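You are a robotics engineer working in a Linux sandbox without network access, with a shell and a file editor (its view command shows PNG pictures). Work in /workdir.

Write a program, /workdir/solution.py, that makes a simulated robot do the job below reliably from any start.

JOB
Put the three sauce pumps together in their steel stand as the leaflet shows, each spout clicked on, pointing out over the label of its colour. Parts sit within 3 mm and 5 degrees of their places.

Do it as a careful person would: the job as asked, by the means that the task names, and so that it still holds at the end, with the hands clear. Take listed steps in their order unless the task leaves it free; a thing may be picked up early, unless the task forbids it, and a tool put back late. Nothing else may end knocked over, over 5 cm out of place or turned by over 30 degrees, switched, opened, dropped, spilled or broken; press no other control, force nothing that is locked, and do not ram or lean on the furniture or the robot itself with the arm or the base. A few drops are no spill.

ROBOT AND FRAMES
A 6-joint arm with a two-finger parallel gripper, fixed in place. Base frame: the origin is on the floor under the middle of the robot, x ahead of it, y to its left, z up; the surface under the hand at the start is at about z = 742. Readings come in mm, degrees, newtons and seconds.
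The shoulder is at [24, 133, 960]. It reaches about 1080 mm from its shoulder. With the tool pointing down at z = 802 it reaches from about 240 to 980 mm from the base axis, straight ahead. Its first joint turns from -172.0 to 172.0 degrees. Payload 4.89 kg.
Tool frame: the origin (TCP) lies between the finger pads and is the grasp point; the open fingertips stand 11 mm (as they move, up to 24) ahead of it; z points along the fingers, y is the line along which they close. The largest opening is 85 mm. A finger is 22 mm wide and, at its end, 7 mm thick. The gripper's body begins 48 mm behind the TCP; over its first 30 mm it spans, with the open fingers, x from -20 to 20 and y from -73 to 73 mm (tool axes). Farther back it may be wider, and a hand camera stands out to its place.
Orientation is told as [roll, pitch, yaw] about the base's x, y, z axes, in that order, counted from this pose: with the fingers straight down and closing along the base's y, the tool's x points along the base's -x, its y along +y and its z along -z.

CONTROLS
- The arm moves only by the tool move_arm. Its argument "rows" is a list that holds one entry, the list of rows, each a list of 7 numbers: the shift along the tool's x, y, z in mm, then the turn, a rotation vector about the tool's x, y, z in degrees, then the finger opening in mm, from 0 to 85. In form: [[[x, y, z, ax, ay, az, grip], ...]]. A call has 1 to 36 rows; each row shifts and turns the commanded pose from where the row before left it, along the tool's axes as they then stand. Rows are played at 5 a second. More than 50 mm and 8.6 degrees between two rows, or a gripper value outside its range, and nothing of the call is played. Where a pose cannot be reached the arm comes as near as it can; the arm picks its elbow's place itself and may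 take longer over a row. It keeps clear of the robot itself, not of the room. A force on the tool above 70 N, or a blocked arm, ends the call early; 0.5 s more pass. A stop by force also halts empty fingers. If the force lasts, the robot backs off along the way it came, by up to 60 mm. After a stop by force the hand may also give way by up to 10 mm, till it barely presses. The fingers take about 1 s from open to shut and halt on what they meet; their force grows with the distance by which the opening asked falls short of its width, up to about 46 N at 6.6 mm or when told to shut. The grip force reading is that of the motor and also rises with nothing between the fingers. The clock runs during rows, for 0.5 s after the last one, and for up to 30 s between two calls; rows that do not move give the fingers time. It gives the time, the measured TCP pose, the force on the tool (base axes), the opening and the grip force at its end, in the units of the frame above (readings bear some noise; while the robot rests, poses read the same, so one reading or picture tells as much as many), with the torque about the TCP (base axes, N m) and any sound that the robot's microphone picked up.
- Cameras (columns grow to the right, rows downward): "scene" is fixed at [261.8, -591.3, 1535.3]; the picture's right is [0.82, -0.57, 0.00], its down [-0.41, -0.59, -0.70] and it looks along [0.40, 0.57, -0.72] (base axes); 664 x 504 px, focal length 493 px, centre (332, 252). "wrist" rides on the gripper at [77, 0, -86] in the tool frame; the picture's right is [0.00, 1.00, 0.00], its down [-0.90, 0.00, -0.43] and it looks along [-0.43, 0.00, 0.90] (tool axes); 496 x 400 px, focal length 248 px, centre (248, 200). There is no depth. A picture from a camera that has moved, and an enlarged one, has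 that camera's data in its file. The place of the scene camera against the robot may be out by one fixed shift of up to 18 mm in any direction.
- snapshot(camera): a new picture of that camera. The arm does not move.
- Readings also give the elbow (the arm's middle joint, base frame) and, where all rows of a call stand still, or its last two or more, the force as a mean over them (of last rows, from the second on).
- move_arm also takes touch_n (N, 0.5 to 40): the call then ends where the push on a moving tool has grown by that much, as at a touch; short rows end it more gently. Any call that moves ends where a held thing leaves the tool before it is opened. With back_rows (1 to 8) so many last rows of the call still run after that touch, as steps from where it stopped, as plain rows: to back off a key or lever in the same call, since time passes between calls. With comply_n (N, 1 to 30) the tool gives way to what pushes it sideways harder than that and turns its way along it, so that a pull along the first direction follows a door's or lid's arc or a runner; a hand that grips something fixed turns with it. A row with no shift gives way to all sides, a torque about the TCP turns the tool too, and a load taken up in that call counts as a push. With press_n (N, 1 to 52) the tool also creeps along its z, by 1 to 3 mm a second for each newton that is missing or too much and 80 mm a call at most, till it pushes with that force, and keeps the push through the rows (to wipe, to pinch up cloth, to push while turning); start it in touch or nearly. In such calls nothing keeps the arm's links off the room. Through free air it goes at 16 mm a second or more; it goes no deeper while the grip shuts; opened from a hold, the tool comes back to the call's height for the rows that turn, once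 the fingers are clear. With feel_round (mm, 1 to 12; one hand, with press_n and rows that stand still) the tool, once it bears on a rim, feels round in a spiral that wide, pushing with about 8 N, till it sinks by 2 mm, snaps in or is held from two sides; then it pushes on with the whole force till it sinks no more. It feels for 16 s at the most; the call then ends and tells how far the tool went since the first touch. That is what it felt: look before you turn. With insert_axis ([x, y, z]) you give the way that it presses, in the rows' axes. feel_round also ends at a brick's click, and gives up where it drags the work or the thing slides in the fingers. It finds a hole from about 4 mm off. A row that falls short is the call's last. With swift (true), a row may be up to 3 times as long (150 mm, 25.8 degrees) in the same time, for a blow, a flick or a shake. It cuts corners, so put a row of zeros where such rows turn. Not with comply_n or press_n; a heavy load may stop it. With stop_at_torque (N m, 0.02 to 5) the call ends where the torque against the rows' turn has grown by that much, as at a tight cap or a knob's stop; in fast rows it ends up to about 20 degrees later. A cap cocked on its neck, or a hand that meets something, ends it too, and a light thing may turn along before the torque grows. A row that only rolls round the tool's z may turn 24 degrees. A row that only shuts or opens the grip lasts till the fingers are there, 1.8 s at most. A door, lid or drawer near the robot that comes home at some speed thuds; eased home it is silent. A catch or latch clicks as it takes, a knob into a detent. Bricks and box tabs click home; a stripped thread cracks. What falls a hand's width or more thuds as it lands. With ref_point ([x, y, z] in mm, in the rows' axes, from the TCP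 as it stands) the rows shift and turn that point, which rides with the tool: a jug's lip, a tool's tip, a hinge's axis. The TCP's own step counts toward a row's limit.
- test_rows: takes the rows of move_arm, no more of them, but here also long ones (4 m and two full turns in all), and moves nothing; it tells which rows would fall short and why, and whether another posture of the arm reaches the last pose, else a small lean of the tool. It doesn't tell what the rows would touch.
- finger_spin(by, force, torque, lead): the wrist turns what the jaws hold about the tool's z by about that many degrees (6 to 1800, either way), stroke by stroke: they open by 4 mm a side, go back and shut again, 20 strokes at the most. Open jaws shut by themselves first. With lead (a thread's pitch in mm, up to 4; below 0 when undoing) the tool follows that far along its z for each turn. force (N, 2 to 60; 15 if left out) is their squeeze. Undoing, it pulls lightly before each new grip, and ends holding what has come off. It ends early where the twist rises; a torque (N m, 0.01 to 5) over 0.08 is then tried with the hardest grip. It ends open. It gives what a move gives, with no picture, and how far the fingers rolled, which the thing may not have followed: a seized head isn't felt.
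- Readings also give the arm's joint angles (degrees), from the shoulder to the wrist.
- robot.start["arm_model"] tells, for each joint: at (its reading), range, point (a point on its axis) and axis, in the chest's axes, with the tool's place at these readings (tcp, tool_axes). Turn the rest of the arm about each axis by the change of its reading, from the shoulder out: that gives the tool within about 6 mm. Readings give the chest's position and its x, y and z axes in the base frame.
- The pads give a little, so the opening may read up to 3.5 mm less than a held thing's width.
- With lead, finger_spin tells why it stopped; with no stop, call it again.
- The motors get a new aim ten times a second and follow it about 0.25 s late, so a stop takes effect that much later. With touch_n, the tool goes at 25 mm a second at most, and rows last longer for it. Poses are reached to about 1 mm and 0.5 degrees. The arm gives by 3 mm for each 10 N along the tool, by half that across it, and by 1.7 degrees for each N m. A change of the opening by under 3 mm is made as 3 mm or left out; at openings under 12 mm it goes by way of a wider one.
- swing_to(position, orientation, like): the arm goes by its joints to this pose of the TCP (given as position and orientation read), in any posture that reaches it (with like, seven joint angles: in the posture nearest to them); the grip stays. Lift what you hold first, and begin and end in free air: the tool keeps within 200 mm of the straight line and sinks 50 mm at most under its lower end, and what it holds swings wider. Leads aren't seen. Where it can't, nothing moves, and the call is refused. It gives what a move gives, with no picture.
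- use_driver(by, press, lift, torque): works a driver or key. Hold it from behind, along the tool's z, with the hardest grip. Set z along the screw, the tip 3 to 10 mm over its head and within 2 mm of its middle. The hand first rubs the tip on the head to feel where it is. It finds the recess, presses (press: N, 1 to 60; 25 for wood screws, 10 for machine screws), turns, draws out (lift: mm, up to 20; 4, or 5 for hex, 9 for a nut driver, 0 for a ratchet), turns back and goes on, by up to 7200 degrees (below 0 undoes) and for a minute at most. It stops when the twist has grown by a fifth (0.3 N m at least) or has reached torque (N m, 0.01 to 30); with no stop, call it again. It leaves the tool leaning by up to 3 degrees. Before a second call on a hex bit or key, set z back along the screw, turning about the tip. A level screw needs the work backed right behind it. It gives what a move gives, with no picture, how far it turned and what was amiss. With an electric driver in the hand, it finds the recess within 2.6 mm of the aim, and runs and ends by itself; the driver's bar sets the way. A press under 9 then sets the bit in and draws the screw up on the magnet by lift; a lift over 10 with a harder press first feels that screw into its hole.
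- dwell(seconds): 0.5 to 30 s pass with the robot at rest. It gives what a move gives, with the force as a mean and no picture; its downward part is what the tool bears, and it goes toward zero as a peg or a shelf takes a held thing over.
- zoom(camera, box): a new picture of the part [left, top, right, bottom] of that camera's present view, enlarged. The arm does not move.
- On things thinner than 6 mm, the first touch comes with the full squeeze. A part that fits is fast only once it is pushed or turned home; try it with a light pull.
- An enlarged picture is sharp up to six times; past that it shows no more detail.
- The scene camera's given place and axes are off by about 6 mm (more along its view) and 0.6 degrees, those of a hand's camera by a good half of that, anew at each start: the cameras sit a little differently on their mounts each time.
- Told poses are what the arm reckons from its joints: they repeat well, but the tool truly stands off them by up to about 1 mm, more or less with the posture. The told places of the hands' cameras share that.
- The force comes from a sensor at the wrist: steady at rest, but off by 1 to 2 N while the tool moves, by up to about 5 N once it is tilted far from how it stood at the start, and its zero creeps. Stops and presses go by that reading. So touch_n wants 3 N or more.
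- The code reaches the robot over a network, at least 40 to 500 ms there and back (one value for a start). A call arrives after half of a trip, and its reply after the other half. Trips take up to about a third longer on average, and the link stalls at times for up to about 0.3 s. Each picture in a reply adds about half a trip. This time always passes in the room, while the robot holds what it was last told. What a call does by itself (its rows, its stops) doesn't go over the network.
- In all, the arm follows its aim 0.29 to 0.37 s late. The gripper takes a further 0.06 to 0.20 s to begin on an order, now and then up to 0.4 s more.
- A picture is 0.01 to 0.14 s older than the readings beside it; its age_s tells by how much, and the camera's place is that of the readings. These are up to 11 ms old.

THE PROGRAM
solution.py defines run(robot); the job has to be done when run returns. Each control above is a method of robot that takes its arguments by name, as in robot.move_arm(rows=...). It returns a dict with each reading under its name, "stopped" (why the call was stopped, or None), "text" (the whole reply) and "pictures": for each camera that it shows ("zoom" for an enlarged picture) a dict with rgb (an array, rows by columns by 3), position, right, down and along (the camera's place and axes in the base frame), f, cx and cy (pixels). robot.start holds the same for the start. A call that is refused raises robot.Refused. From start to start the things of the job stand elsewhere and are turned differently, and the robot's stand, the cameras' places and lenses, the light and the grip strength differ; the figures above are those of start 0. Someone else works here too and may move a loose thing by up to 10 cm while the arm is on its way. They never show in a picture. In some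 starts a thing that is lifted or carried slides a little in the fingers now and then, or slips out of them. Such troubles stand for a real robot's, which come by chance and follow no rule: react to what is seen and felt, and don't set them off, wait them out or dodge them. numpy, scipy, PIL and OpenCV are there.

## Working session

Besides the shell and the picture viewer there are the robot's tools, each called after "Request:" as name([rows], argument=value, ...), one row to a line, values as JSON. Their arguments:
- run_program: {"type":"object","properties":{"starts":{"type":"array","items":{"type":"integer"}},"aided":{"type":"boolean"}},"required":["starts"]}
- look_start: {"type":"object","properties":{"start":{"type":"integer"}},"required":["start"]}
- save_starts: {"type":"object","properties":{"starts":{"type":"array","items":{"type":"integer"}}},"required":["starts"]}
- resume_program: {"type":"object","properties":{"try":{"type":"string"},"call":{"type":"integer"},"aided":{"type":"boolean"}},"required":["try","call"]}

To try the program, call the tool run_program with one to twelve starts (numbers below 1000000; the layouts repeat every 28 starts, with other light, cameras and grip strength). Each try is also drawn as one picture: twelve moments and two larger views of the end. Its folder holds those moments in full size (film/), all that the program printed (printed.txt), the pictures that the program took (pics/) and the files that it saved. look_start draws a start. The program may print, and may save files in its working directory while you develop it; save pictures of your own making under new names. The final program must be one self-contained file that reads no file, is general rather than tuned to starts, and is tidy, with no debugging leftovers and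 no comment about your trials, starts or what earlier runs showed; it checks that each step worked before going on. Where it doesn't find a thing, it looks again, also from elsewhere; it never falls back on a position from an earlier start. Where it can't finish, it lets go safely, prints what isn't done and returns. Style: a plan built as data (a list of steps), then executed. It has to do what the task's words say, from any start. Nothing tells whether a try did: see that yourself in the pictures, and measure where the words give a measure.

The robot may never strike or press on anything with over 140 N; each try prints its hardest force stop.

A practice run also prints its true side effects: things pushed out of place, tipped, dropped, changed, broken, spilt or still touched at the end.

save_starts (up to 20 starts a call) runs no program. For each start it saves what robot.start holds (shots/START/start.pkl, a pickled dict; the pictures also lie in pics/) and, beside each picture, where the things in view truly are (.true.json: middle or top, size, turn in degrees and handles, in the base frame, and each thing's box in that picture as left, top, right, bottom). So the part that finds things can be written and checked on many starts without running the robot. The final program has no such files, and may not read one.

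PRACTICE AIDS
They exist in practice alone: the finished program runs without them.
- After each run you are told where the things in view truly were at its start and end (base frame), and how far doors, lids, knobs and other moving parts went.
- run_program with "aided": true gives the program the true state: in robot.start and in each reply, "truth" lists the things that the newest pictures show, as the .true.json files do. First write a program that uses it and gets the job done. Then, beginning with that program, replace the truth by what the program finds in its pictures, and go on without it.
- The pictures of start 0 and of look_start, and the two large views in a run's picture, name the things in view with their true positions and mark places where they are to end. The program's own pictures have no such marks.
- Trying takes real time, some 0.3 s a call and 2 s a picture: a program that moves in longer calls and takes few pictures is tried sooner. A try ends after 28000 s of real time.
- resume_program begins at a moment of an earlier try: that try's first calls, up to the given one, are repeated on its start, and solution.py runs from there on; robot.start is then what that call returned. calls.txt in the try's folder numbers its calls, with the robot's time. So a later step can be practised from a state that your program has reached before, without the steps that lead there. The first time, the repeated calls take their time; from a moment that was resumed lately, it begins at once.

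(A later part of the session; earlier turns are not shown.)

```bash
cd /workdir; cat src/g_work.py; cat wrap.py inject.py
```

```text
# ---------------------------------------------------------------- handling parts

JIGGLES = ((0, -1, 8), (1, 0, -8), (0, 1, 15), (-1, 0, -15), (0, -1.5, 22), (0, 1.5, -22))


class Worker:
    """Takes parts to their places, and sees that they sit there."""

    def __init__(self, robot):
        self.arm = Arm(robot)
        self.bench = Bench(self.arm)
        self.chosen = {}

    def place_of(self, kind, bay):
        T = self.bench.stand.T @ pose(BAYS[bay])
        for below in STACK[:STACK.index(kind) + 1]:
            T = T @ below.seat
        return Place(T, [self.bench.stand, *self.bench.stacks[bay]][STACK.index(kind)], kind.entry)

    def choose(self, kind, bay):
        """The part that was begun with for this bay, else the one that is easiest to take there."""
        bench = self.bench
        if (kind, bay) not in self.chosen:
            parts = [t for t in bench.loose if t.kind is kind and t.colour in ("", bench.labels[bay])
                     and t not in self.chosen.values()]
            goal = self.place_of(kind, bay)
            self.chosen[kind, bay] = min(parts, key=lambda t: (t.lost, t.lost or Transfer(bench, t, goal).direct()[0]))
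        if self.chosen[kind, bay].lost:
            bench.find(self.chosen[kind, bay])
        return self.chosen[kind, bay]

    def approach(self, part, goal):
        """Bring the open hand over a part that is seen to be there; gives the hold and the next place."""
        arm, bench = self.arm, self.bench
        for attempt in range(5):
            transfer = Transfer(bench, part, goal())
            hold, place = transfer.first_move()
            if hold is None:
                raise Stuck(f"there is no way to grip the {part.name}")
            part.T = before = transfer.at(transfer.here, hold)[1]
            arm.grip = hold.open
            if not bench.travel(part.T @ inv(hold.H) @ pose(z=-STAND_OFF)):
                raise Trouble(f"there is no way to the {part.name}")
            picture = arm.picture()
            gone = bench.refresh(picture, part)
            new = bench.examine(part, part.T, [picture], part.askew, best_fit)
            print("   look", part.name, round(new.score, 2), np.round(untwist(inv(part.T) @ new.T), 1))
            if new.score > LIKELY and new.colour not in (None, part.colour):
                for spout in bench.loose:
                    spout.lost |= spout.colour in (new.colour, part.colour)
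            elif new.score > LIKELY:
                part.T = turned_like(part.kind, new.T, before)
            else:
                print("MOVED", part.name, round(new.score, 2))
                part.lost = True
                gone.append(part)
            for thing in gone:
                bench.find_near(thing, [] if attempt else [picture])
            if part.lost:
                bench.find(part)
            elif not gone and max(apart(before, part.T, part.kind)) < 6:
                if transfer.cost(transfer.here, hold, part.T) < np.inf:
                    return hold, place
        raise Trouble(f"the {part.name} doesn't stay where it is seen")

    def shove(self, part, first, last, goal):
        """Push a part over the table with the shut fingers, and find it again."""
        arm = self.arm
        arm.fingers(0)
        if not self.bench.travel(first @ pose(z=-STAND_OFF)):
            raise Trouble(f"there is no way to the {part.name}")
        part.lost = True
        if arm.move(first, step=10, touch_n=6):
            if arm.move(last, step=10, touch_n=10):
                part.T = goal
            print("SHOVED", np.round(apply(goal, part.kind.shape.centre)), round(heading(goal[:, 2])), np.round(norm((last - arm.T)[:3, 3])))
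            arm.move(pose(*6 * unit((first - last)[:3, 3])) @ arm.T)
        arm.move(arm.T @ pose(z=-STAND_OFF), step=15)
        arm.fingers(60)
        self.bench.find(part)

    def free(self, part):
        """Make a part grippable: push it to a better place, or else set one of its neighbours aside."""
        bench = self.bench
        push = part.kind in (POT, LID) and plan_push(bench, part)
        if push:
            return self.shove(part, *push)
        gaps = {t: clearance([t.body], [part.body], 200) for t in bench.loose if t is not part and not t.lost}
        for thing in sorted((t for t in gaps if gaps[t] < 200), key=gaps.get):
            for places in Transfer(bench, thing, Place(thing.T)).stopovers()[:1]:
                with contextlib.suppress(Stuck):
                    print("ASIDE", thing.name)
                    return self.set_down(self.pick_up(thing, lambda: places[0]))
        raise Trouble(f"the {part.name} can't be got at")

    def grip(self, part, hold):
        """Put the fingers round a part, see that it is still there, and close them."""
        arm = self.arm
        tool = part.T @ inv(hold.H)
        arm.move(tool @ pose(z=-STAND_OFF + 5))
        if not arm.move(tool, step=10, touch_n=6):
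            part.lost = True
            raise Trouble(f"the fingers met something at the {part.name}")
        seen = self.bench.examine(part, part.T, [arm.picture()], part.askew)
        print("   round", round(seen.score, 2), np.round(untwist(inv(part.T) @ seen.T), 1), end="")
        if seen.score < FAINT or max(apart(part.T, seen.T, part.kind)) > 5:
            part.lost = True
            raise Trouble(f"the {part.name} isn't between the fingers")
        arm.tare = arm.force[2]
        arm.fingers(hold.grip.width - part.kind.squeeze)
        print("   grip", arm.opening, np.round(untwist(inv(tool) @ arm.T), 1), arm.force)
        if not -3.6 < arm.opening - hold.grip.width < 2.5:
            part.lost = True
            raise Trouble(f"the fingers didn't close on the {part.name}")
        arm.held, arm.hold = part, Hold(inv(arm.T) @ part.T, hold.grip, hold.cost)

    def pick_up(self, part, goal):
        """Lift a part that is bound for the place goal(); gives the place where it is to go first."""
        hold, place = self.approach(part, goal)
        print("  ", part.name, np.round(part.centre), "lean", round(tilt(part.T @ inv(hold.H) @ DOWN)))
        self.grip(part, hold)
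        if not self.arm.move(raised(self.arm.T, LIFT), step=8, touch_n=15):
            raise Trouble(f"the {part.name} is caught")
        return place

    def release(self):
        arm = self.arm
        arm.held.T, arm.held.askew, arm.held = arm.in_hand, False, None
        arm.fingers(arm.hold.open)
        arm.move(arm.T @ pose(z=-STAND_OFF), step=15)

    def close_up(self, *points):
        return self.arm.picture(np.vstack([apply(self.arm.in_hand, self.arm.held.kind.shape.corners), *points]))

    def measure_hold(self, picture):
        """Find in a picture how the held part lies in the fingers."""
        arm, part = self.arm, self.arm.held
        pads = arm.T @ pose(z=fingertip(arm.opening) - arm.hold.grip.depth)
        T, score = best_fit(part.kind.shape, arm.in_hand, [picture], [3, 1, 3, 1, 3, 4], self.bench.bodies(), pads)
        change = untwist(inv(pads) @ T @ inv(arm.in_hand) @ pads)
        print("SLID " + part.name if abs(change).max() > 2.8 else "   hand", round(score, 2), np.round(change, 1))
        if score < LIKELY:
            raise Trouble(f"the {part.name} isn't to be made out in the fingers")
        arm.hold.H = inv(arm.T) @ T

    def measure_seat(self, picture, bay):
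        """Fit the stand and the part that is to bear the held one; gives the pose of its seat."""
        arm, bench, kind = self.arm, self.bench, self.arm.held.kind
        support = self.place_of(kind, bay).support
        for thing in dict.fromkeys([bench.stand, support]):
            others = [(kind.shape, arm.in_hand), *bench.bodies(thing)]
            T, score = fit(thing.kind.shape, thing.T, [picture], [2, 2, 0.02, 0.01, 0.01, 0.3], others,
                           reach=(2.5, 1.8, 1.2, 0.7, 0.5))
            print("   support", thing.name, round(score, 2), np.round(untwist(inv(thing.T) @ T), 1)[[0, 1, 5]], end=";")
            if score > LIKELY:
                bench.put(thing, T)
            elif thing is bench.stand and score < FAINT and picture.share(*thing.body, others) > 0.15:
                thing.lost = True
                raise Trouble("the stand has been moved")
        T = self.place_of(kind, bay).T
        if support is not bench.stand:
            T[:2, 3] = (support.T @ kind.seat)[:2, 3]
        return turned_like(kind, T, arm.in_hand)

    def move_part(self, *poses, **options):
        return self.arm.move(*[T @ inv(self.arm.hold.H) for T in poses], **options)

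    def carry(self, place):
        """Bring the held part over a place; gives the pose that it is to have there."""
        arm = self.arm
        _, T = Transfer(self.bench, arm.held, place).at(place, arm.hold)
        if T is None or not self.bench.travel(raised(T, place.entry + HOVER) @ inv(arm.hold.H)):
            raise Trouble(f"there is no way to the place of the {arm.held.name}")
        arm.tare = arm.force[2]
        return T

    def lower(self, force, *poses):
        """Lower the held part through poses till it meets a force."""
        self.move_part(*poses, step=4, touch_n=force)
        self.arm.ease()

    def set_down(self, place):
        T = self.carry(place)
        self.measure_hold(self.close_up())
        self.move_part(raised(T, HOVER))
        self.lower(5, raised(T, -6))
        self.release()

    def line_up(self, bay):
        """Bring the held part right over its seat; gives its pose there."""
        arm, kind = self.arm, self.arm.held.kind
        T = self.carry(self.place_of(kind, bay))
        for _ in range(4):
            picture = self.close_up(apply(T, mouth(45, 45, 0, kind.entry)))
            self.measure_hold(picture)
            T = self.measure_seat(picture, bay)
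            hover = raised(T, kind.entry + HOVER)
            off = max(apart(hover, arm.in_hand, kind))
            print(" off", round(off, 1))
            if off > 10:
                T = self.carry(self.place_of(kind, bay))
                continue
            self.move_part(hover)
            if off < 3:
                return T
        raise Trouble(f"the {arm.held.name} can't be lined up")

    def insert(self, bay):
        """Put the held part into its seat, as far as the grip can push it."""
        arm, kind = self.arm, self.arm.held.kind
        home = min(4.5, 0.36 * kind.entry)
        for _ in range(3):
            T = self.line_up(bay)
            self.lower(8, raised(T, -5))
            short = (arm.in_hand - T)[2, 3]
            print("   lower", round(short, 1), arm.force, np.round((arm.in_hand - T)[:2, 3], 1))
            if kind.push and short < kind.entry - 3:
                self.lower(30, raised(T, -9))
                print("   push", round((arm.in_hand - T)[2, 3], 1), arm.force, arm.heard)
                return
            for x, y, spin in JIGGLES:
                if short < home or short > kind.entry - 4:
                    break
                aside = T @ pose(x, y, yaw=spin * (kind.period == 0))
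                self.move_part(raised(aside, short + 2.5))
                self.lower(8, raised(aside, short - 6), raised(T @ pose(yaw=spin * (kind.period == 0)), -5))
                short = (arm.in_hand - T)[2, 3]
                print("JIGGLE", kind.name, round(short, 1))
            if short < home:
                return
            print("SHORT", kind.name, round(short, 1))
            arm.move(raised(arm.T, kind.entry + HOVER - short), step=10)
        self.bench.stand.lost = True
        raise Trouble(f"the {arm.held.name} doesn't go in")

    def centre(self, bay):
        """Shift and turn the held part within its seat's play till it is right at its place."""
        arm, kind = self.arm, self.arm.held.kind
        for _ in range(4):
            now = arm.in_hand
            place = turned_like(kind, self.place_of(kind, bay).T, now)
            shift, spin = (place - now)[:2, 3], heading((inv(now) @ place)[:, 0])
            print("   centre", np.round(shift, 1), round(spin, 1), np.round(arm.force, 1), end="")
            if norm(shift) < 0.6 and abs(spin) < 1 and arm.push < 4:
                break
            self.move_part(pose(*shift, GIVE * max(arm.push - 1, 0)) @ now @ pose(yaw=spin))
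        print()

    def put_in(self, part, bay):
        """Take a part to its seat, regripping it on the way if need be."""
        for _ in range(7):
            try:
                place = self.pick_up(part, lambda: self.place_of(part.kind, bay))
            except Stuck:
                self.free(part)
                continue
            if place.support:
                self.arm.heard = ""
                self.insert(bay)
                part.clicked = "snap" in self.arm.heard
                self.centre(bay)
                return self.release()
            print("STOPOVER", part.name, round(tilt(part.T)), round(tilt(place.T)))
            self.set_down(place)
        raise Trouble(f"the {part.name} can't be gripped so that it goes in")

    def true_up(self, part, bay):
        """Grip a seated part again and centre it."""
        self.grip(part, self.approach(part, lambda: self.place_of(part.kind, bay))[0])
        try:
            self.measure_hold(self.close_up())
            self.centre(bay)
        finally:
            if self.arm.held:
                self.release()

    def press(self, part, bay):
        """Push a part home with the shut fingertips."""
        arm = self.arm
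        top = apply(part.T, [0, 0, part.kind.shape.high[2]])
        home = apply(self.place_of(part.kind, bay).T, [0, 0, part.kind.shape.high[2]])
        tools = [pose(*top, yaw=yaw) @ DOWN @ pose(z=-fingertip(0)) for yaw in ALL_ROUND]
        _, tool = cheapest(tools, strain, lambda T: access(raised(T, home[2] - top[2]), 0, LIFT,
                                                           self.bench.bodies(part), [TABLE]))
        arm.fingers(0)
        if tool is None or not self.bench.travel(raised(tool, 25)):
            raise Trouble(f"there is no way to press the {part.name}")
        arm.heard, arm.tare = "", arm.force[2]
        arm.move(raised(tool, home[2] - top[2] - 15), step=4, touch_n=8)
        print("   touch", np.round(untwist(inv(tool) @ arm.T), 1), arm.force, arm.heard)
        arm.play([np.zeros(6)] * 8, press_n=part.kind.push)
        print("   press", np.round(untwist(inv(tool) @ arm.T), 1)[:3], arm.force, arm.heard)
        arm.ease()
        arm.move(raised(tool, home[2] - top[2] + 60), step=15)
        part.T, part.clicked = raised(part.T, home[2] - top[2]), part.clicked or "snap" in arm.heard

    def remedy(self, part, bay, leeway):
        """Look how a part sits; gives what has to be done about it, or None where it sits well."""
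        kind, place = part.kind, self.place_of(part.kind, bay).T
        if norm((part.T - place)[:2, 3]) > 10:
            return self.put_in
        pictures, part.T = [], turned_like(kind, part.T, place)
        if norm(self.arm.T[:3, 3] - apply(place, [0, 0, kind.shape.high[2]])) < 110:
            pictures.append(self.arm.picture(apply(place, kind.shape.corners)))
        for closely in (False, True)[not pictures:]:
            if closely:
                pictures += self.bench.view(part.centre, 200, slants=(45, 30))
            starts = [part.T] + [raised(place, z) for z in np.arange(0, kind.entry + 5, 5) if closely]
            slack, others = [2, 2, 3, 1, 1, 4], self.bench.bodies(part)
            T, _ = max((fit(kind.shape, T, pictures, slack, others) for T in starts), key=lambda f: f[1])
            T, score = best_fit(kind.shape, T, pictures, slack, others, T @ pose(z=kind.shape.centre[2]))
            T = turned_like(kind, T, place)
            x, y, z = apply(inv(place) @ T, kind.shape.centre) - kind.shape.centre
            seated = score > LIKELY and z < 2.5 and tilt(inv(place) @ T) < 2.5
            centred = np.hypot(x, y) < leeway and apart(place, T, kind)[1] < 1.6 * leeway
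            print("   sits" if seated and centred or not closely else "NOT SITTING", part.name, round(score, 2), np.round([x, y, z], 1), np.round(untwist(inv(place) @ T)[3:], 1))
            if seated and (centred or kind is SPOUT and not part.clicked):
                break
        if score <= LIKELY:
            part.lost = True
            raise Trouble(f"the {part.name} isn't to be seen in its place")
        part.T, part.askew = (T @ pose(z=-z), False) if seated else (T, True)
        if not seated:
            return self.press if kind.push and z < kind.entry - 3 else self.put_in
        if kind is SPOUT and not part.clicked:
            return self.press
        return None if centred else self.true_up

    def fit_part(self, kind, bay):
        """Put a part of this kind in its place in a bay, and go on till it is seen to sit well."""
        if self.bench.stand.lost:
            self.bench.find(self.bench.stand)
        part, leeway = self.choose(kind, bay), 1.8
        for _ in range(6):
            remedy = self.remedy(part, bay, leeway)
            if remedy is None:
                if part in self.bench.loose:
                    self.bench.loose.remove(part)
                    self.bench.stacks[bay].append(part)
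                return
            remedy(part, bay)
            leeway = min(leeway + 0.5 * (remedy == self.true_up), 2.8)
        raise Trouble(f"the {part.name} doesn't sit")

    def put_aside(self):
        """Set the held part down on a free spot, or else on whatever is under it."""
        arm = self.arm
        arm.held.T = arm.in_hand
        transfer = Transfer(self.bench, arm.held, Place(arm.in_hand))
        for places in transfer.stopovers():
            _, place = cheapest(places, lambda p: p.cost, lambda p: p.cost + transfer.at(p, arm.hold)[0])
            if place and self.bench.travel(raised(transfer.at(place, arm.hold)[1], 2 * HOVER) @ inv(arm.hold.H)):
                break
        self.lower(5, raised(arm.in_hand, TABLE_Z - 20 - apply(arm.in_hand, arm.held.kind.shape.corners)[:, 2].min()))
        part = arm.held
        self.release()
        part.lost = True

    def recover(self):
        """Get the hand empty and clear."""
        arm = self.arm
        for _ in range(3):
            try:
                if arm.held:
                    self.put_aside()
                elif room_for(arm.T, round(arm.opening), [TABLE, *self.bench.bodies()]) < ROOMY - 1:
                    if arm.opening > arm.grip + 1.5:
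                        arm.fingers(arm.opening + 12)
                    arm.move(arm.T @ pose(z=-STAND_OFF), step=15)
                return
            except Trouble as trouble:
                print(f"Trouble (free the hand): {trouble}.")

    def withdraw(self):
        """Take the hand up and away from the work."""
        if not any(self.bench.travel(overhead(self.arm.T, TABLE_Z + z, inward))
                   for z in (340, 300, 400) for inward in (60, 0)):
            raise Trouble("there is no way up")
import sys; sys.path.insert(0,'/workdir')
import resource, sol, io, contextlib, traceback, json, os
import numpy as np
from rec import Recorder
import judge, inject
def run(robot):
    rec=robot=Recorder(robot); out=io.StringIO()
    robot=inject.wrap(robot)
    try:
        with contextlib.redirect_stdout(out): sol.run(robot)
    except Exception: out.write('CRASH '+traceback.format_exc()[-700:])
    finally:
        rec.save(); open('out.txt','w').write(out.getvalue())
        print('\n'.join(l[:160] for l in out.getvalue().split('\n') if l and not l.startswith(('  ','[','SLID','JIGGLE','STOPOVER','NOT SITTING')))[-700:]); print(judge.brief(rec.log),resource.getrusage(0).ru_maxrss//1024)
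def wrap(robot): return robot
```

```bash
cd /workdir; tail -40 runs/031_start36/out.txt | cut -c1-200; ls runs/031_start36; ls runs/031_start36/pics | tail -90 | tr '\n' ' '; cat mont.py st.py res.py rec.py
```

```text
   lower 54.9 [ 0.2  0.9 -0.2] [0.  0.2]
   push 0.6 [1.6 0.5 8.2] 
   centre [-0.3  0.9] 0.0 [1.6 0.5 8.2]   centre [0.  0.4] 0.0 [ 1.1 -0.5  3.1]
   sits plunger 0.83 [ 0.1 -0.4  0.9] [-0.2 -0.1  0. ]
   look plunger 0.65 [ 0.4  0.8 -0.   0.1 -0.3  4.6]
   plunger [ 826. -326.  798.] lean 0
   round 0.65 [0.5 0.3 0.  0.2 0.1 0.4]   grip 25.7 [ 0.1  0.4 -0.2 -0.4  0.2  0.1] [-0.1  0.7  0.4]
   hand 0.8 [-0.1  0.8 -1.3  0.5  0.1  0. ]
   support stand 0.83 [0.  0.6 0.1];   support barrel 0.81 [ 0.1  0.3 -0. ]; off 2.5
   lower 54.6 [-0.7  0.4 -0.9] [-0.  -0.1]
   push 0.6 [1.4 1.5 8.2] 
   centre [-0.9  0.6] -0.0 [1.4 1.5 8.2]   centre [-0.3  0.1] 0.0 [ 1.6 -0.2  4.2]   centre [ 0.1 -0.2] 0.0 [ 1.3 -0.3  2.7]
   sits plunger 0.8 [-0.6 -1.2  1.1] [-0.1 -0.   0. ]
   look plunger 0.61 [ 1.1  1.3 -0.  -0.1 -0.3 -0.1]
   plunger [ 888. -326.  798.] lean 0
   round 0.65 [ 0.  -0.2  0.   0.1  0.2  0.4]   grip 25.7 [ 0.6 -0.2 -0.6  0.   0.1  0.4] [-0.4  0.7  0.4]
Trouble (fit the plunger of pump 3): the plunger slipped out of the fingers.
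SEARCH plunger [ 888. -326.  798.] 0.5 [ 888. -325.  798.] 1 0.59 False 42
   look plunger 0.57 [ 0.7  0.6  0.   0.3 -0.2  0.8]
   plunger [ 888. -326.  798.] lean 0
   round 0.67 [-0.3  0.6  0.   0.3  0.2  0.3]   grip 25.7 [-0.5  0.7  0.2 -0.2 -0.2  0.3] [-0.1  0.8  0.5]
Trouble (fit the plunger of pump 3): the plunger slipped out of the fingers.
SEARCH plunger [ 961. -115.  794.] 0.36 [967. -82. 807.] 80 0.3 True -98
SEARCH plunger [ 801. -503.  782.] 0.25 [ 888. -328.  811.] 17 0.63 True -121
   look plunger 0.24 [-9.1  6.6 -4.3  1.3  1.1  1.2]
MOVED plunger 0.24
SEARCH plunger [ 941. -109.  753.] 0.28 [ 939. -139.  753.] 86 0.18 False -91
SEARCH plunger [ 963. -120.  801.] 0.31 [942. -89. 794.] 1 0.18 False 176
SEARCH plunger [ 809. -514.  794.] 0.21 [ 890. -327.  812.] 17 0.64 True -116
   look plunger 0.28 [-8.1  3.4 -4.1 -2.6 -0.3  8.1]
MOVED plunger 0.28
SEARCH plunger [ 961. -119.  803.] 0.38 [960. -72. 754.] 86 0.34 False 96
SEARCH plunger [ 941. -146.  753.] 0.21 [ 939. -191.  753.] 86 0.23 False -92
SEARCH plunger [ 887. -327.  798.] 0.21 [ 886. -326.  796.] 1 0.23 True -100
SEARCH plunger [ 960. -119.  802.] 0.37 [955. -76. 756.] 89 0.43 True -88
Trouble (fit the plunger of pump 3): the plunger can't be got at.
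Trouble (fit the plunger of pump 3): the plunger can't be got at.
Trouble (fit the plunger of pump 3): the plunger can't be got at.
Trouble (fit the plunger of pump 3): the plunger can't be got at.
Not done: fit the plunger of pump 3; fit the spout of pump 1; fit the spout of pump 2; fit the spout of pump 3; look over pump 1; look over pump 2; look over pump 3.
calls.txt
film
film.png
log.pkl
out.txt
pics
printed.txt
solution.py
255_wrist.json 255_wrist.png 257_wrist.json 257_wrist.png 260_wrist.json 260_wrist.png 263_wrist.json 263_wrist.png 268_wrist.json 268_wrist.png 270_wrist.json 270_wrist.png 272_wrist.json 272_wrist.png 275_wrist.json 275_wrist.png 277_wrist.json 277_wrist.png 279_wrist.json 279_wrist.png 281_wrist.json 281_wrist.png 284_wrist.json 284_wrist.png 286_wrist.json 286_wrist.png 288_wrist.json 288_wrist.png 290_wrist.json 290_wrist.png 292_wrist.json 292_wrist.png 295_wrist.json 295_wrist.png 297_wrist.json 297_wrist.png 299_wrist.json 299_wrist.png 301_wrist.json 301_wrist.png 304_wrist.json 304_wrist.png 306_wrist.json 306_wrist.png 308_wrist.json 308_wrist.png 310_wrist.json 310_wrist.png 312_wrist.json 312_wrist.png 314_wrist.json 314_wrist.png 317_wrist.json 317_wrist.png 319_wrist.json 319_wrist.png 321_wrist.json 321_wrist.png 323_wrist.json 323_wrist.png 325_wrist.json 325_wrist.png 328_wrist.json 328_wrist.png 330_wrist.json 330_wrist.png 332_wrist.json 332_wrist.png 334_wrist.json 334_wrist.png 336_wrist.json 336_wrist.png 339_wrist.json 339_wrist.png 341_wrist.json 341_wrist.png 343_wrist.json 343_wrist.png 345_wrist.json 345_wrist.png 347_wrist.json 347_wrist.png 349_wrist.json 349_wrist.png 352_wrist.json 352_wrist.png 354_wrist.json 354_wrist.png 356_wrist.json 356_wrist.png import sys, cv2, numpy as np, os
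def mont(files,out,cols=2,scale=1.0,label=True):
    ims=[cv2.imread(f) if isinstance(f,str) else f for f in files]
    if scale!=1: ims=[cv2.resize(i,None,fx=scale,fy=scale,interpolation=cv2.INTER_CUBIC if scale>1 else cv2.INTER_AREA) for i in ims]
    h=max(i.shape[0] for i in ims); w=max(i.shape[1] for i in ims)
    rows=(len(ims)+cols-1)//cols
    M=np.zeros((rows*h,cols*w,3),np.uint8)
    for k,i in enumerate(ims):
        if i.ndim==2: i=cv2.cvtColor(i,cv2.COLOR_GRAY2BGR)
        i=i.copy()
        if label and isinstance(files[k],str): cv2.putText(i,os.path.basename(files[k])[:-4],(4,14),0,0.45,(0,255,0),1)
        M[k//cols*h:k//cols*h+i.shape[0],k%cols*w:k%cols*w+i.shape[1]]=i
    cv2.imwrite(out,M)
if __name__=='__main__':
    mont(sys.argv[4:],sys.argv[1],int(sys.argv[2]),float(sys.argv[3]))
"""replay a run until a Trouble text appears; pickle the bench state"""
import sys,pickle,io,contextlib,numpy as np,sol,rec
def dump(w,f):
    b=w.bench
    pickle.dump(dict(call=b.arm.robot.i,mount=b.arm.mount,white=b.arm.white,grip=b.arm.grip,chosen=[(k.name,bay,b.things.index(t)) for (k,bay),t in w.chosen.items()],mat=b.mat,fixed=[T for _,T in b.fixed],labels=b.labels,arm=b.arm.T,
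      things=[(t.kind.name,t.T,t.colour,t.lost,t.askew,next((i for i,s in enumerate(b.stacks) if t in s),None)) for t in b.things]),open(f,'wb'))
def restore(f,robot=None):
    d=pickle.load(open(f,'rb'))
    class R:
        start=dict(position=[450,244,1050],orientation=[0,0,0],opening=85.,ft_force=[0,0,0],stopped=None,text='')
    w=sol.Worker(robot or R); w.arm.mount=d['mount']; w.arm.white=d['white']; w.arm.grip=d['grip']; b=w.bench; b.mat=d['mat']; b.labels=d['labels']
    if robot is None: w.arm.T=d['arm']
    b.fixed=list(zip([sol.ROOM,sol.LEAFLET.shape],d['fixed'])); b.loose=[]
    for n,T,c,l,a,s in d['things']:
        t=sol.Thing(getattr(sol,n.upper()),T,0.5,c,l,a)
        if n=='stand': b.stand=t
        elif n=='drainer': b.drainer=t
        elif s is None: b.loose.append(t)
        else: b.stacks[s].append(t)
    w.chosen={(getattr(sol,k.upper()),bay):b.things[i] for k,bay,i in d['chosen']}
    return w
if __name__=='__main__':
    run,text,out=sys.argv[1:4]
    def carry_out(step,worker):
        for _ in range(3):
            try: step.action(*step.arguments); return True
            except sol.Trouble as t:
                print(t)
                if text in str(t): dump(worker,out); print('call',worker.arm.robot.i); raise SystemExit
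                worker.recover()
    sol.carry_out=carry_out; sol.Worker.free=lambda s,p:(_ for _ in ()).throw(sol.Trouble("no way to grip"))
    sol.run(rec.Replay(run))
import sys; sys.path.insert(0,'/workdir')
import sol, io, contextlib, traceback, json, os, glob, pickle
import numpy as np
from rec import Recorder
import judge, inject, st
STAGES=('pot',)
def run(robot):
    rec=robot=Recorder(robot); out=io.StringIO()
    try:
        with contextlib.redirect_stdout(out):
            f=min(glob.glob('/workdir/tmp/state/*.pkl'),key=lambda f:np.linalg.norm(pickle.load(open(f,'rb'))['arm'][:3,3]-robot.start['position']))
            w=st.restore(f,robot)
            first=inject.first(w) if hasattr(inject,'first') else None
            done=lambda s: len(w.bench.stacks[s.arguments[1]])>sol.STACK.index(s.arguments[0])
            left=sol.execute([s for s in sol.make_plan(w) if s.stage in STAGES and not done(s)],w); print('left',[s.what for s in left])
    except Exception: out.write('CRASH '+traceback.format_exc()[-700:])
    finally:
        rec.save(); open('out.txt','w').write(out.getvalue())
        print('\n'.join(l[:160] for l in out.getvalue().split('\n') if not l.startswith(("[","  ")))[-1800:])
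import pickle, cv2, glob, numpy as np
def strip(r):
    if not isinstance(r,dict): return r
    r=dict(r)
    if 'pictures' in r: r['pictures']={k:{a:b for a,b in v.items() if a!='rgb'} for k,v in r['pictures'].items()}
    return r
class Recorder:
    def __init__(s,robot):
        s.robot=robot; s.start=robot.start; s.Refused=robot.Refused; s.log=[('start',{},strip(robot.start))]; s.truth=robot.start.get('truth')
    def __getattr__(s,name):
        def call(**kw):
            r=getattr(s.robot,name)(**kw); s.log.append((name,kw,strip(r)))
            if isinstance(r,dict) and r.get('truth'): s.truth=r['truth']
            return r
        return call
    def save(s): pickle.dump(s.log,open('log.pkl','wb'))
def load(folder):
    log=pickle.load(open(folder+'/log.pkl','rb'))
    files={k:sorted(glob.glob(f'{folder}/pics/*_{k}.png'),key=lambda f:int(f.split('/')[-1].split('_')[0])) for k in ('wrist','scene','zoom')}
    for i,(n,kw,r) in enumerate(log):
        for k,v in r.get('pictures',{}).items():
            if files[k]: v['file']=files[k].pop(0); v['rgb']=cv2.imread(v['file'])[:,:,::-1]
    return log
class End(BaseException): pass
class Replay:
    class Refused(Exception): pass
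    def __init__(s,folder,upto=10**9):
        s.log=load(folder); s.start=s.log[0][2]; s.i=0; s.upto=upto
    def __getattr__(s,name):
        def call(**kw):
            s.i+=1
            if s.i>=min(len(s.log),s.upto) or s.log[s.i][0]!=name: raise End(s.i,name)
            return s.log[s.i][2]
        return call
```

```bash
cd /workdir; ls runs/031_start36/pics/*.png | wc -l; P=runs/031_start36/pics; ls $P/*.png | tail -62 | head -16; python mont.py tmp/m.png 3 1 $(ls $P/*.png | tail -58 | head -9)
```

```text
110
runs/031_start36/pics/184_wrist.png
runs/031_start36/pics/189_zoom.png
runs/031_start36/pics/196_zoom.png
runs/031_start36/pics/198_wrist.png
runs/031_start36/pics/201_wrist.png
runs/031_start36/pics/205_zoom.png
runs/031_start36/pics/214_zoom.png
runs/031_start36/pics/216_wrist.png
runs/031_start36/pics/220_wrist.png
runs/031_start36/pics/224_zoom.png
runs/031_start36/pics/234_zoom.png
runs/031_start36/pics/236_wrist.png
runs/031_start36/pics/239_wrist.png
runs/031_start36/pics/246_wrist.png
runs/031_start36/pics/248_wrist.png
runs/031_start36/pics/250_wrist.png
```

View /workdir/tmp/m.png

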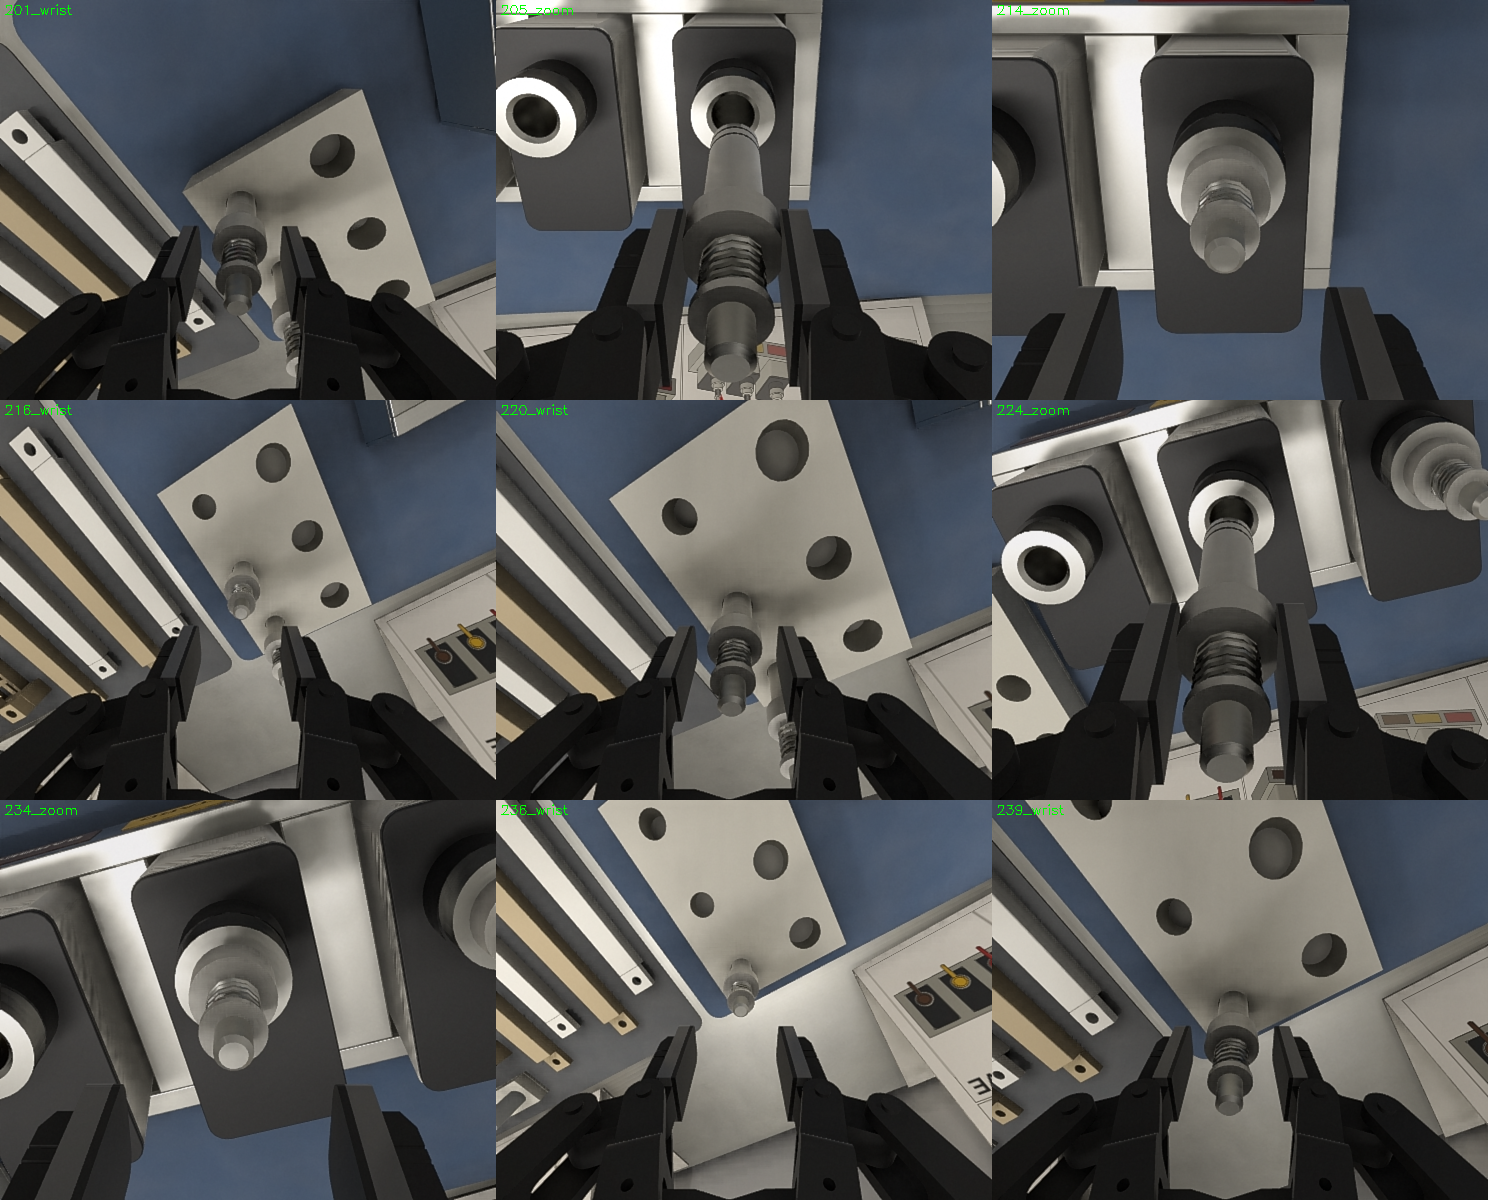

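```bash
cd /workdir; P=runs/031_start36/pics; python mont.py tmp/m.png 3 1 $(ls $P/*.png | tail -49 | head -12)
```

```text
(no output)
```

View /workdir/tmp/m.png

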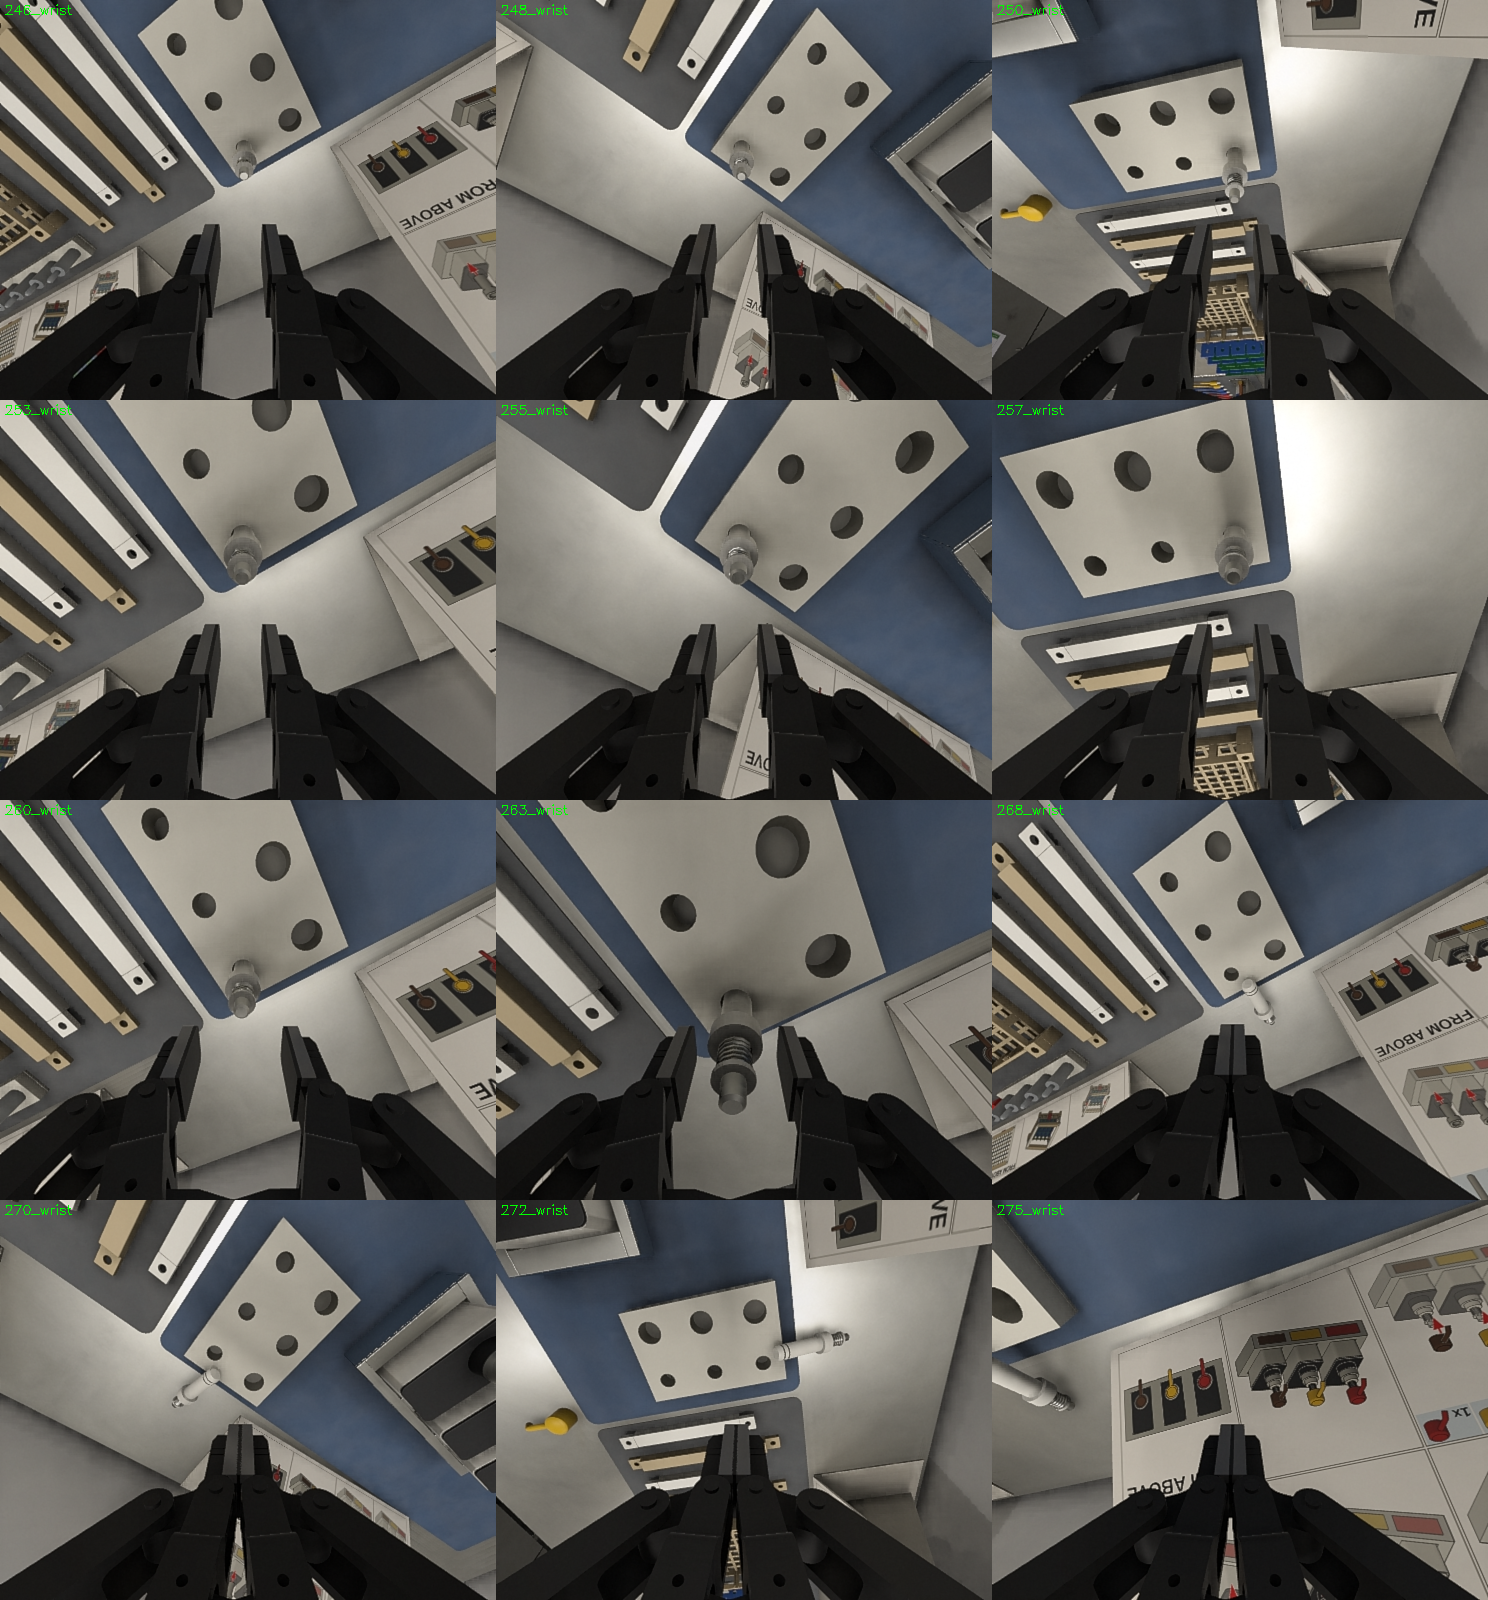

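```bash
cd /workdir; cat build.sh; grep -n "print(" src/*.py | cut -c1-150
```

```text
cd /workdir; cat src/[a-z]_*.py > sol.py
src/e_bench.py:104:        print("   stand", round(self.stand.score, 2), round(score, 2), len(close), np.round(untwist(mount), 1))
src/e_bench.py:123:                print("   parts", [(t.name, round(float(t.score), 2)) for t in self.things])
src/e_bench.py:201:                    print("SEARCH", thing.name, np.round(guess.centre), round(guess.score, 2), np.round(new.centre), round(tilt(new
src/e_bench.py:226:                    print("GONE", thing.name, round(new.score, 2))
src/g_work.py:49:            print("   look", part.name, round(new.score, 2), np.round(untwist(inv(part.T) @ new.T), 1))
src/g_work.py:56:                print("MOVED", part.name, round(new.score, 2))
src/g_work.py:78:            print("SHOVED", np.round(apply(goal, part.kind.shape.centre)), round(heading(goal[:, 2])), np.round(norm((last - arm.T)[:
src/g_work.py:94:                    print("ASIDE", thing.name)
src/g_work.py:107:        print("   round", round(seen.score, 2), np.round(untwist(inv(part.T) @ seen.T), 1), end="")
src/g_work.py:113:        print("   grip", arm.opening, np.round(untwist(inv(tool) @ arm.T), 1), arm.force)
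src/g_work.py:122:        print("  ", part.name, np.round(part.centre), "lean", round(tilt(part.T @ inv(hold.H) @ DOWN)))
src/g_work.py:143:        print("SLID " + part.name if abs(change).max() > 2.8 else "   hand", round(score, 2), np.round(change, 1))
src/g_work.py:156:            print("   support", thing.name, round(score, 2), np.round(untwist(inv(thing.T) @ T), 1)[[0, 1, 5]], end=";")
src/g_work.py:201:            print(" off", round(off, 1))
src/g_work.py:218:            print("   lower", round(short, 1), arm.force, np.round((arm.in_hand - T)[:2, 3], 1))
src/g_work.py:221:                print("   push", round((arm.in_hand - T)[2, 3], 1), arm.force, arm.heard)
src/g_work.py:230:                print("JIGGLE", kind.name, round(short, 1))
src/g_work.py:233:            print("SHORT", kind.name, round(short, 1))
src/g_work.py:245:            print("   centre", np.round(shift, 1), round(spin, 1), np.round(arm.force, 1), end="")
src/g_work.py:249:        print()
src/g_work.py:265:            print("STOPOVER", part.name, round(tilt(part.T)), round(tilt(place.T)))
src/g_work.py:292:        print("   touch", np.round(untwist(inv(tool) @ arm.T), 1), arm.force, arm.heard)
src/g_work.py:294:        print("   press", np.round(untwist(inv(tool) @ arm.T), 1)[:3], arm.force, arm.heard)
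src/g_work.py:318:            print("   sits" if seated and centred or not closely else "NOT SITTING", part.name, round(score, 2), np.round([x, y, z],
src/g_work.py:374:                print(f"Trouble (free the hand): {trouble}.")
src/h_plan.py:34:            print(f"Trouble ({step.what}): {trouble}.")
src/h_plan.py:56:    print("Not done: " + "; ".join(step.what for step in left) + "." if left else "All three pumps are together.")
```

```bash
cd /workdir; cat t20.py t14.py judge.py; nproc; free -g
```

```text
import pickle,sys,glob,numpy as np
np.set_printoptions(suppress=True,precision=1,linewidth=180)
for f in sys.argv[1:]:
    try: log=pickle.load(open(f+'/log.pkl','rb'))
    except Exception: continue
    for i,(n,kw,r) in enumerate(log):
        if 'left the tool' in str(r.get('stopped')) and i>3:
            print(f,i,r['stopped'][:18],'rows',len(kw['rows'][0]),'tcp',log[i-2][2].get('position'),log[i-1][2].get('position'),r['position'],r['orientation'],'op',log[i-1][2].get('opening'),r['opening'],[l for l in r['text'].split('\n') if l.startswith('heard')])
            ref={(t['name'],tuple(np.round(np.array(t['centre'])/6))) for j in range(max(0,i-40),i-1) for t in log[j][2].get('truth') or []}
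            seen=set()
            for j in range(i,min(i+8,len(log))):
                for t in log[j][2].get('truth') or []:
                    k=(t['name'],tuple(np.round(np.array(t['centre'])/6)))
                    if k not in ref and k not in seen: seen.add(k); print('      ',j,t['name'],t['centre'],t['yaw'],t['tilt'])
from t13 import *
from mont import mont
class FakeArm: held=None
def bench(d):
    b=Bench(FakeArm()); b.mat=d['mat']; b.fixed=[(ROOM,d['fixed'][0]),(LEAFLET.shape,d['fixed'][1])]; b.labels=['a']
    T=[Thing(K[n],t,colour=c,lost=l) for n,c,t,l,_ in d['things']]
    b.stand,b.drainer,b.loose=T[0],T[1],T[2:]
    return b,[t for t,x in zip(T,d['things']) if x[4]][0]
def draw(p,k,T,im,col):
    pts=apply(T,k.shape.seen_from(apply(inv(T),p.T[:3,3]))[0]); pts=pts[p.sees(pts)]
    for u,v in p.pixels(pts): cv2.circle(im,(int(round(u)),int(round(v))),0,col,-1)
if __name__=='__main__':
    S=pickle.load(open(sys.argv[1],'rb')); ims=[]
    for n in map(int,sys.argv[2:]):
        d=S[n]; b,th=bench(d); P=[pic(p) for p in d['pics']]; t0=time.time()
        r=b.sightings(th,P,d['near'],d['reach'])
        print(n,d['kind'],'%.0fs'%(time.time()-t0),[(*np.round(t.centre).astype(int).tolist(),round(tilt(t.T)),round(float(t.score),2),int(t.askew)) for t in r[:2]],'TRUE',[(t['centre'],t['tilt']) for t in d['truth'] if t['name'].split()[-1]==d['kind'] and (d['near'] is None or norm(np.array(t['centre'])-d['near'])<250)])
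        for p in P[:3]:
            im=p.rgb[:,:,::-1].astype('uint8').copy()
            if r: draw(p,th.kind,r[0].T,im,(0,255,0))
            ims.append(im[:300])
    mont(ims[:9],'tmp/m.png',3,0.85)
import sys,pickle,numpy as np
Z={'pot':28,'lid':80,'barrel':53,'plunger':100.7,'spout':156}
def judge(log):
    stand=None; last={}
    for n,k,r in log:
        T=r.get('truth') or []
        for t in T:
            if 'stand' in t['name']: stand=t
        if not stand: continue
        a=np.radians(stand['yaw']); R=np.array([[np.cos(a),np.sin(a)],[-np.sin(a),np.cos(a)]])
        for t in T:
            kind=t['name'].split()[-1]
            if kind not in Z: continue
            d=np.array(t['centre'])-stand['centre']; x,y=R@d[:2]
            bay=int(round(x/86.1))
            if abs(bay)>1 or abs(y)>60 or abs(d[2]-Z[kind])>8: continue
            y0={'pot':0,'lid':0,'barrel':-22.2,'plunger':-22.2,'spout':-44.8}[kind]
            last[kind,bay]=(x-86.1*bay,y-y0,d[2]-Z[kind],(t['yaw']-stand['yaw']+90)%180-90 if kind in('pot','lid','spout') else 0,t['tilt'])
    return last
def brief(log):
    last=judge(log); o=[]
    for k in Z:
        v=np.array([last[k,b] for b in(-1,0,1) if (k,b) in last])
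        if len(v): o.append(f"{k[:3]} "+'/'.join('%.1f'%np.hypot(*r[:2]) for r in v)+f" z{abs(v[:,2]).max():.0f} a{abs(v[:,3:]).max():.0f}")
    return '; '.join(o)
if __name__=='__main__':
    for f in sys.argv[1:]:
        log=pickle.load(open(f+'/log.pkl','rb')); print(f[5:],'t%.0f'%log[-1][2].get('time_s',0),brief(log))
2
               total        used        free      shared  buff/cache   available
Mem:               3           0           3           0           0           3
Swap:              0           0           0
```

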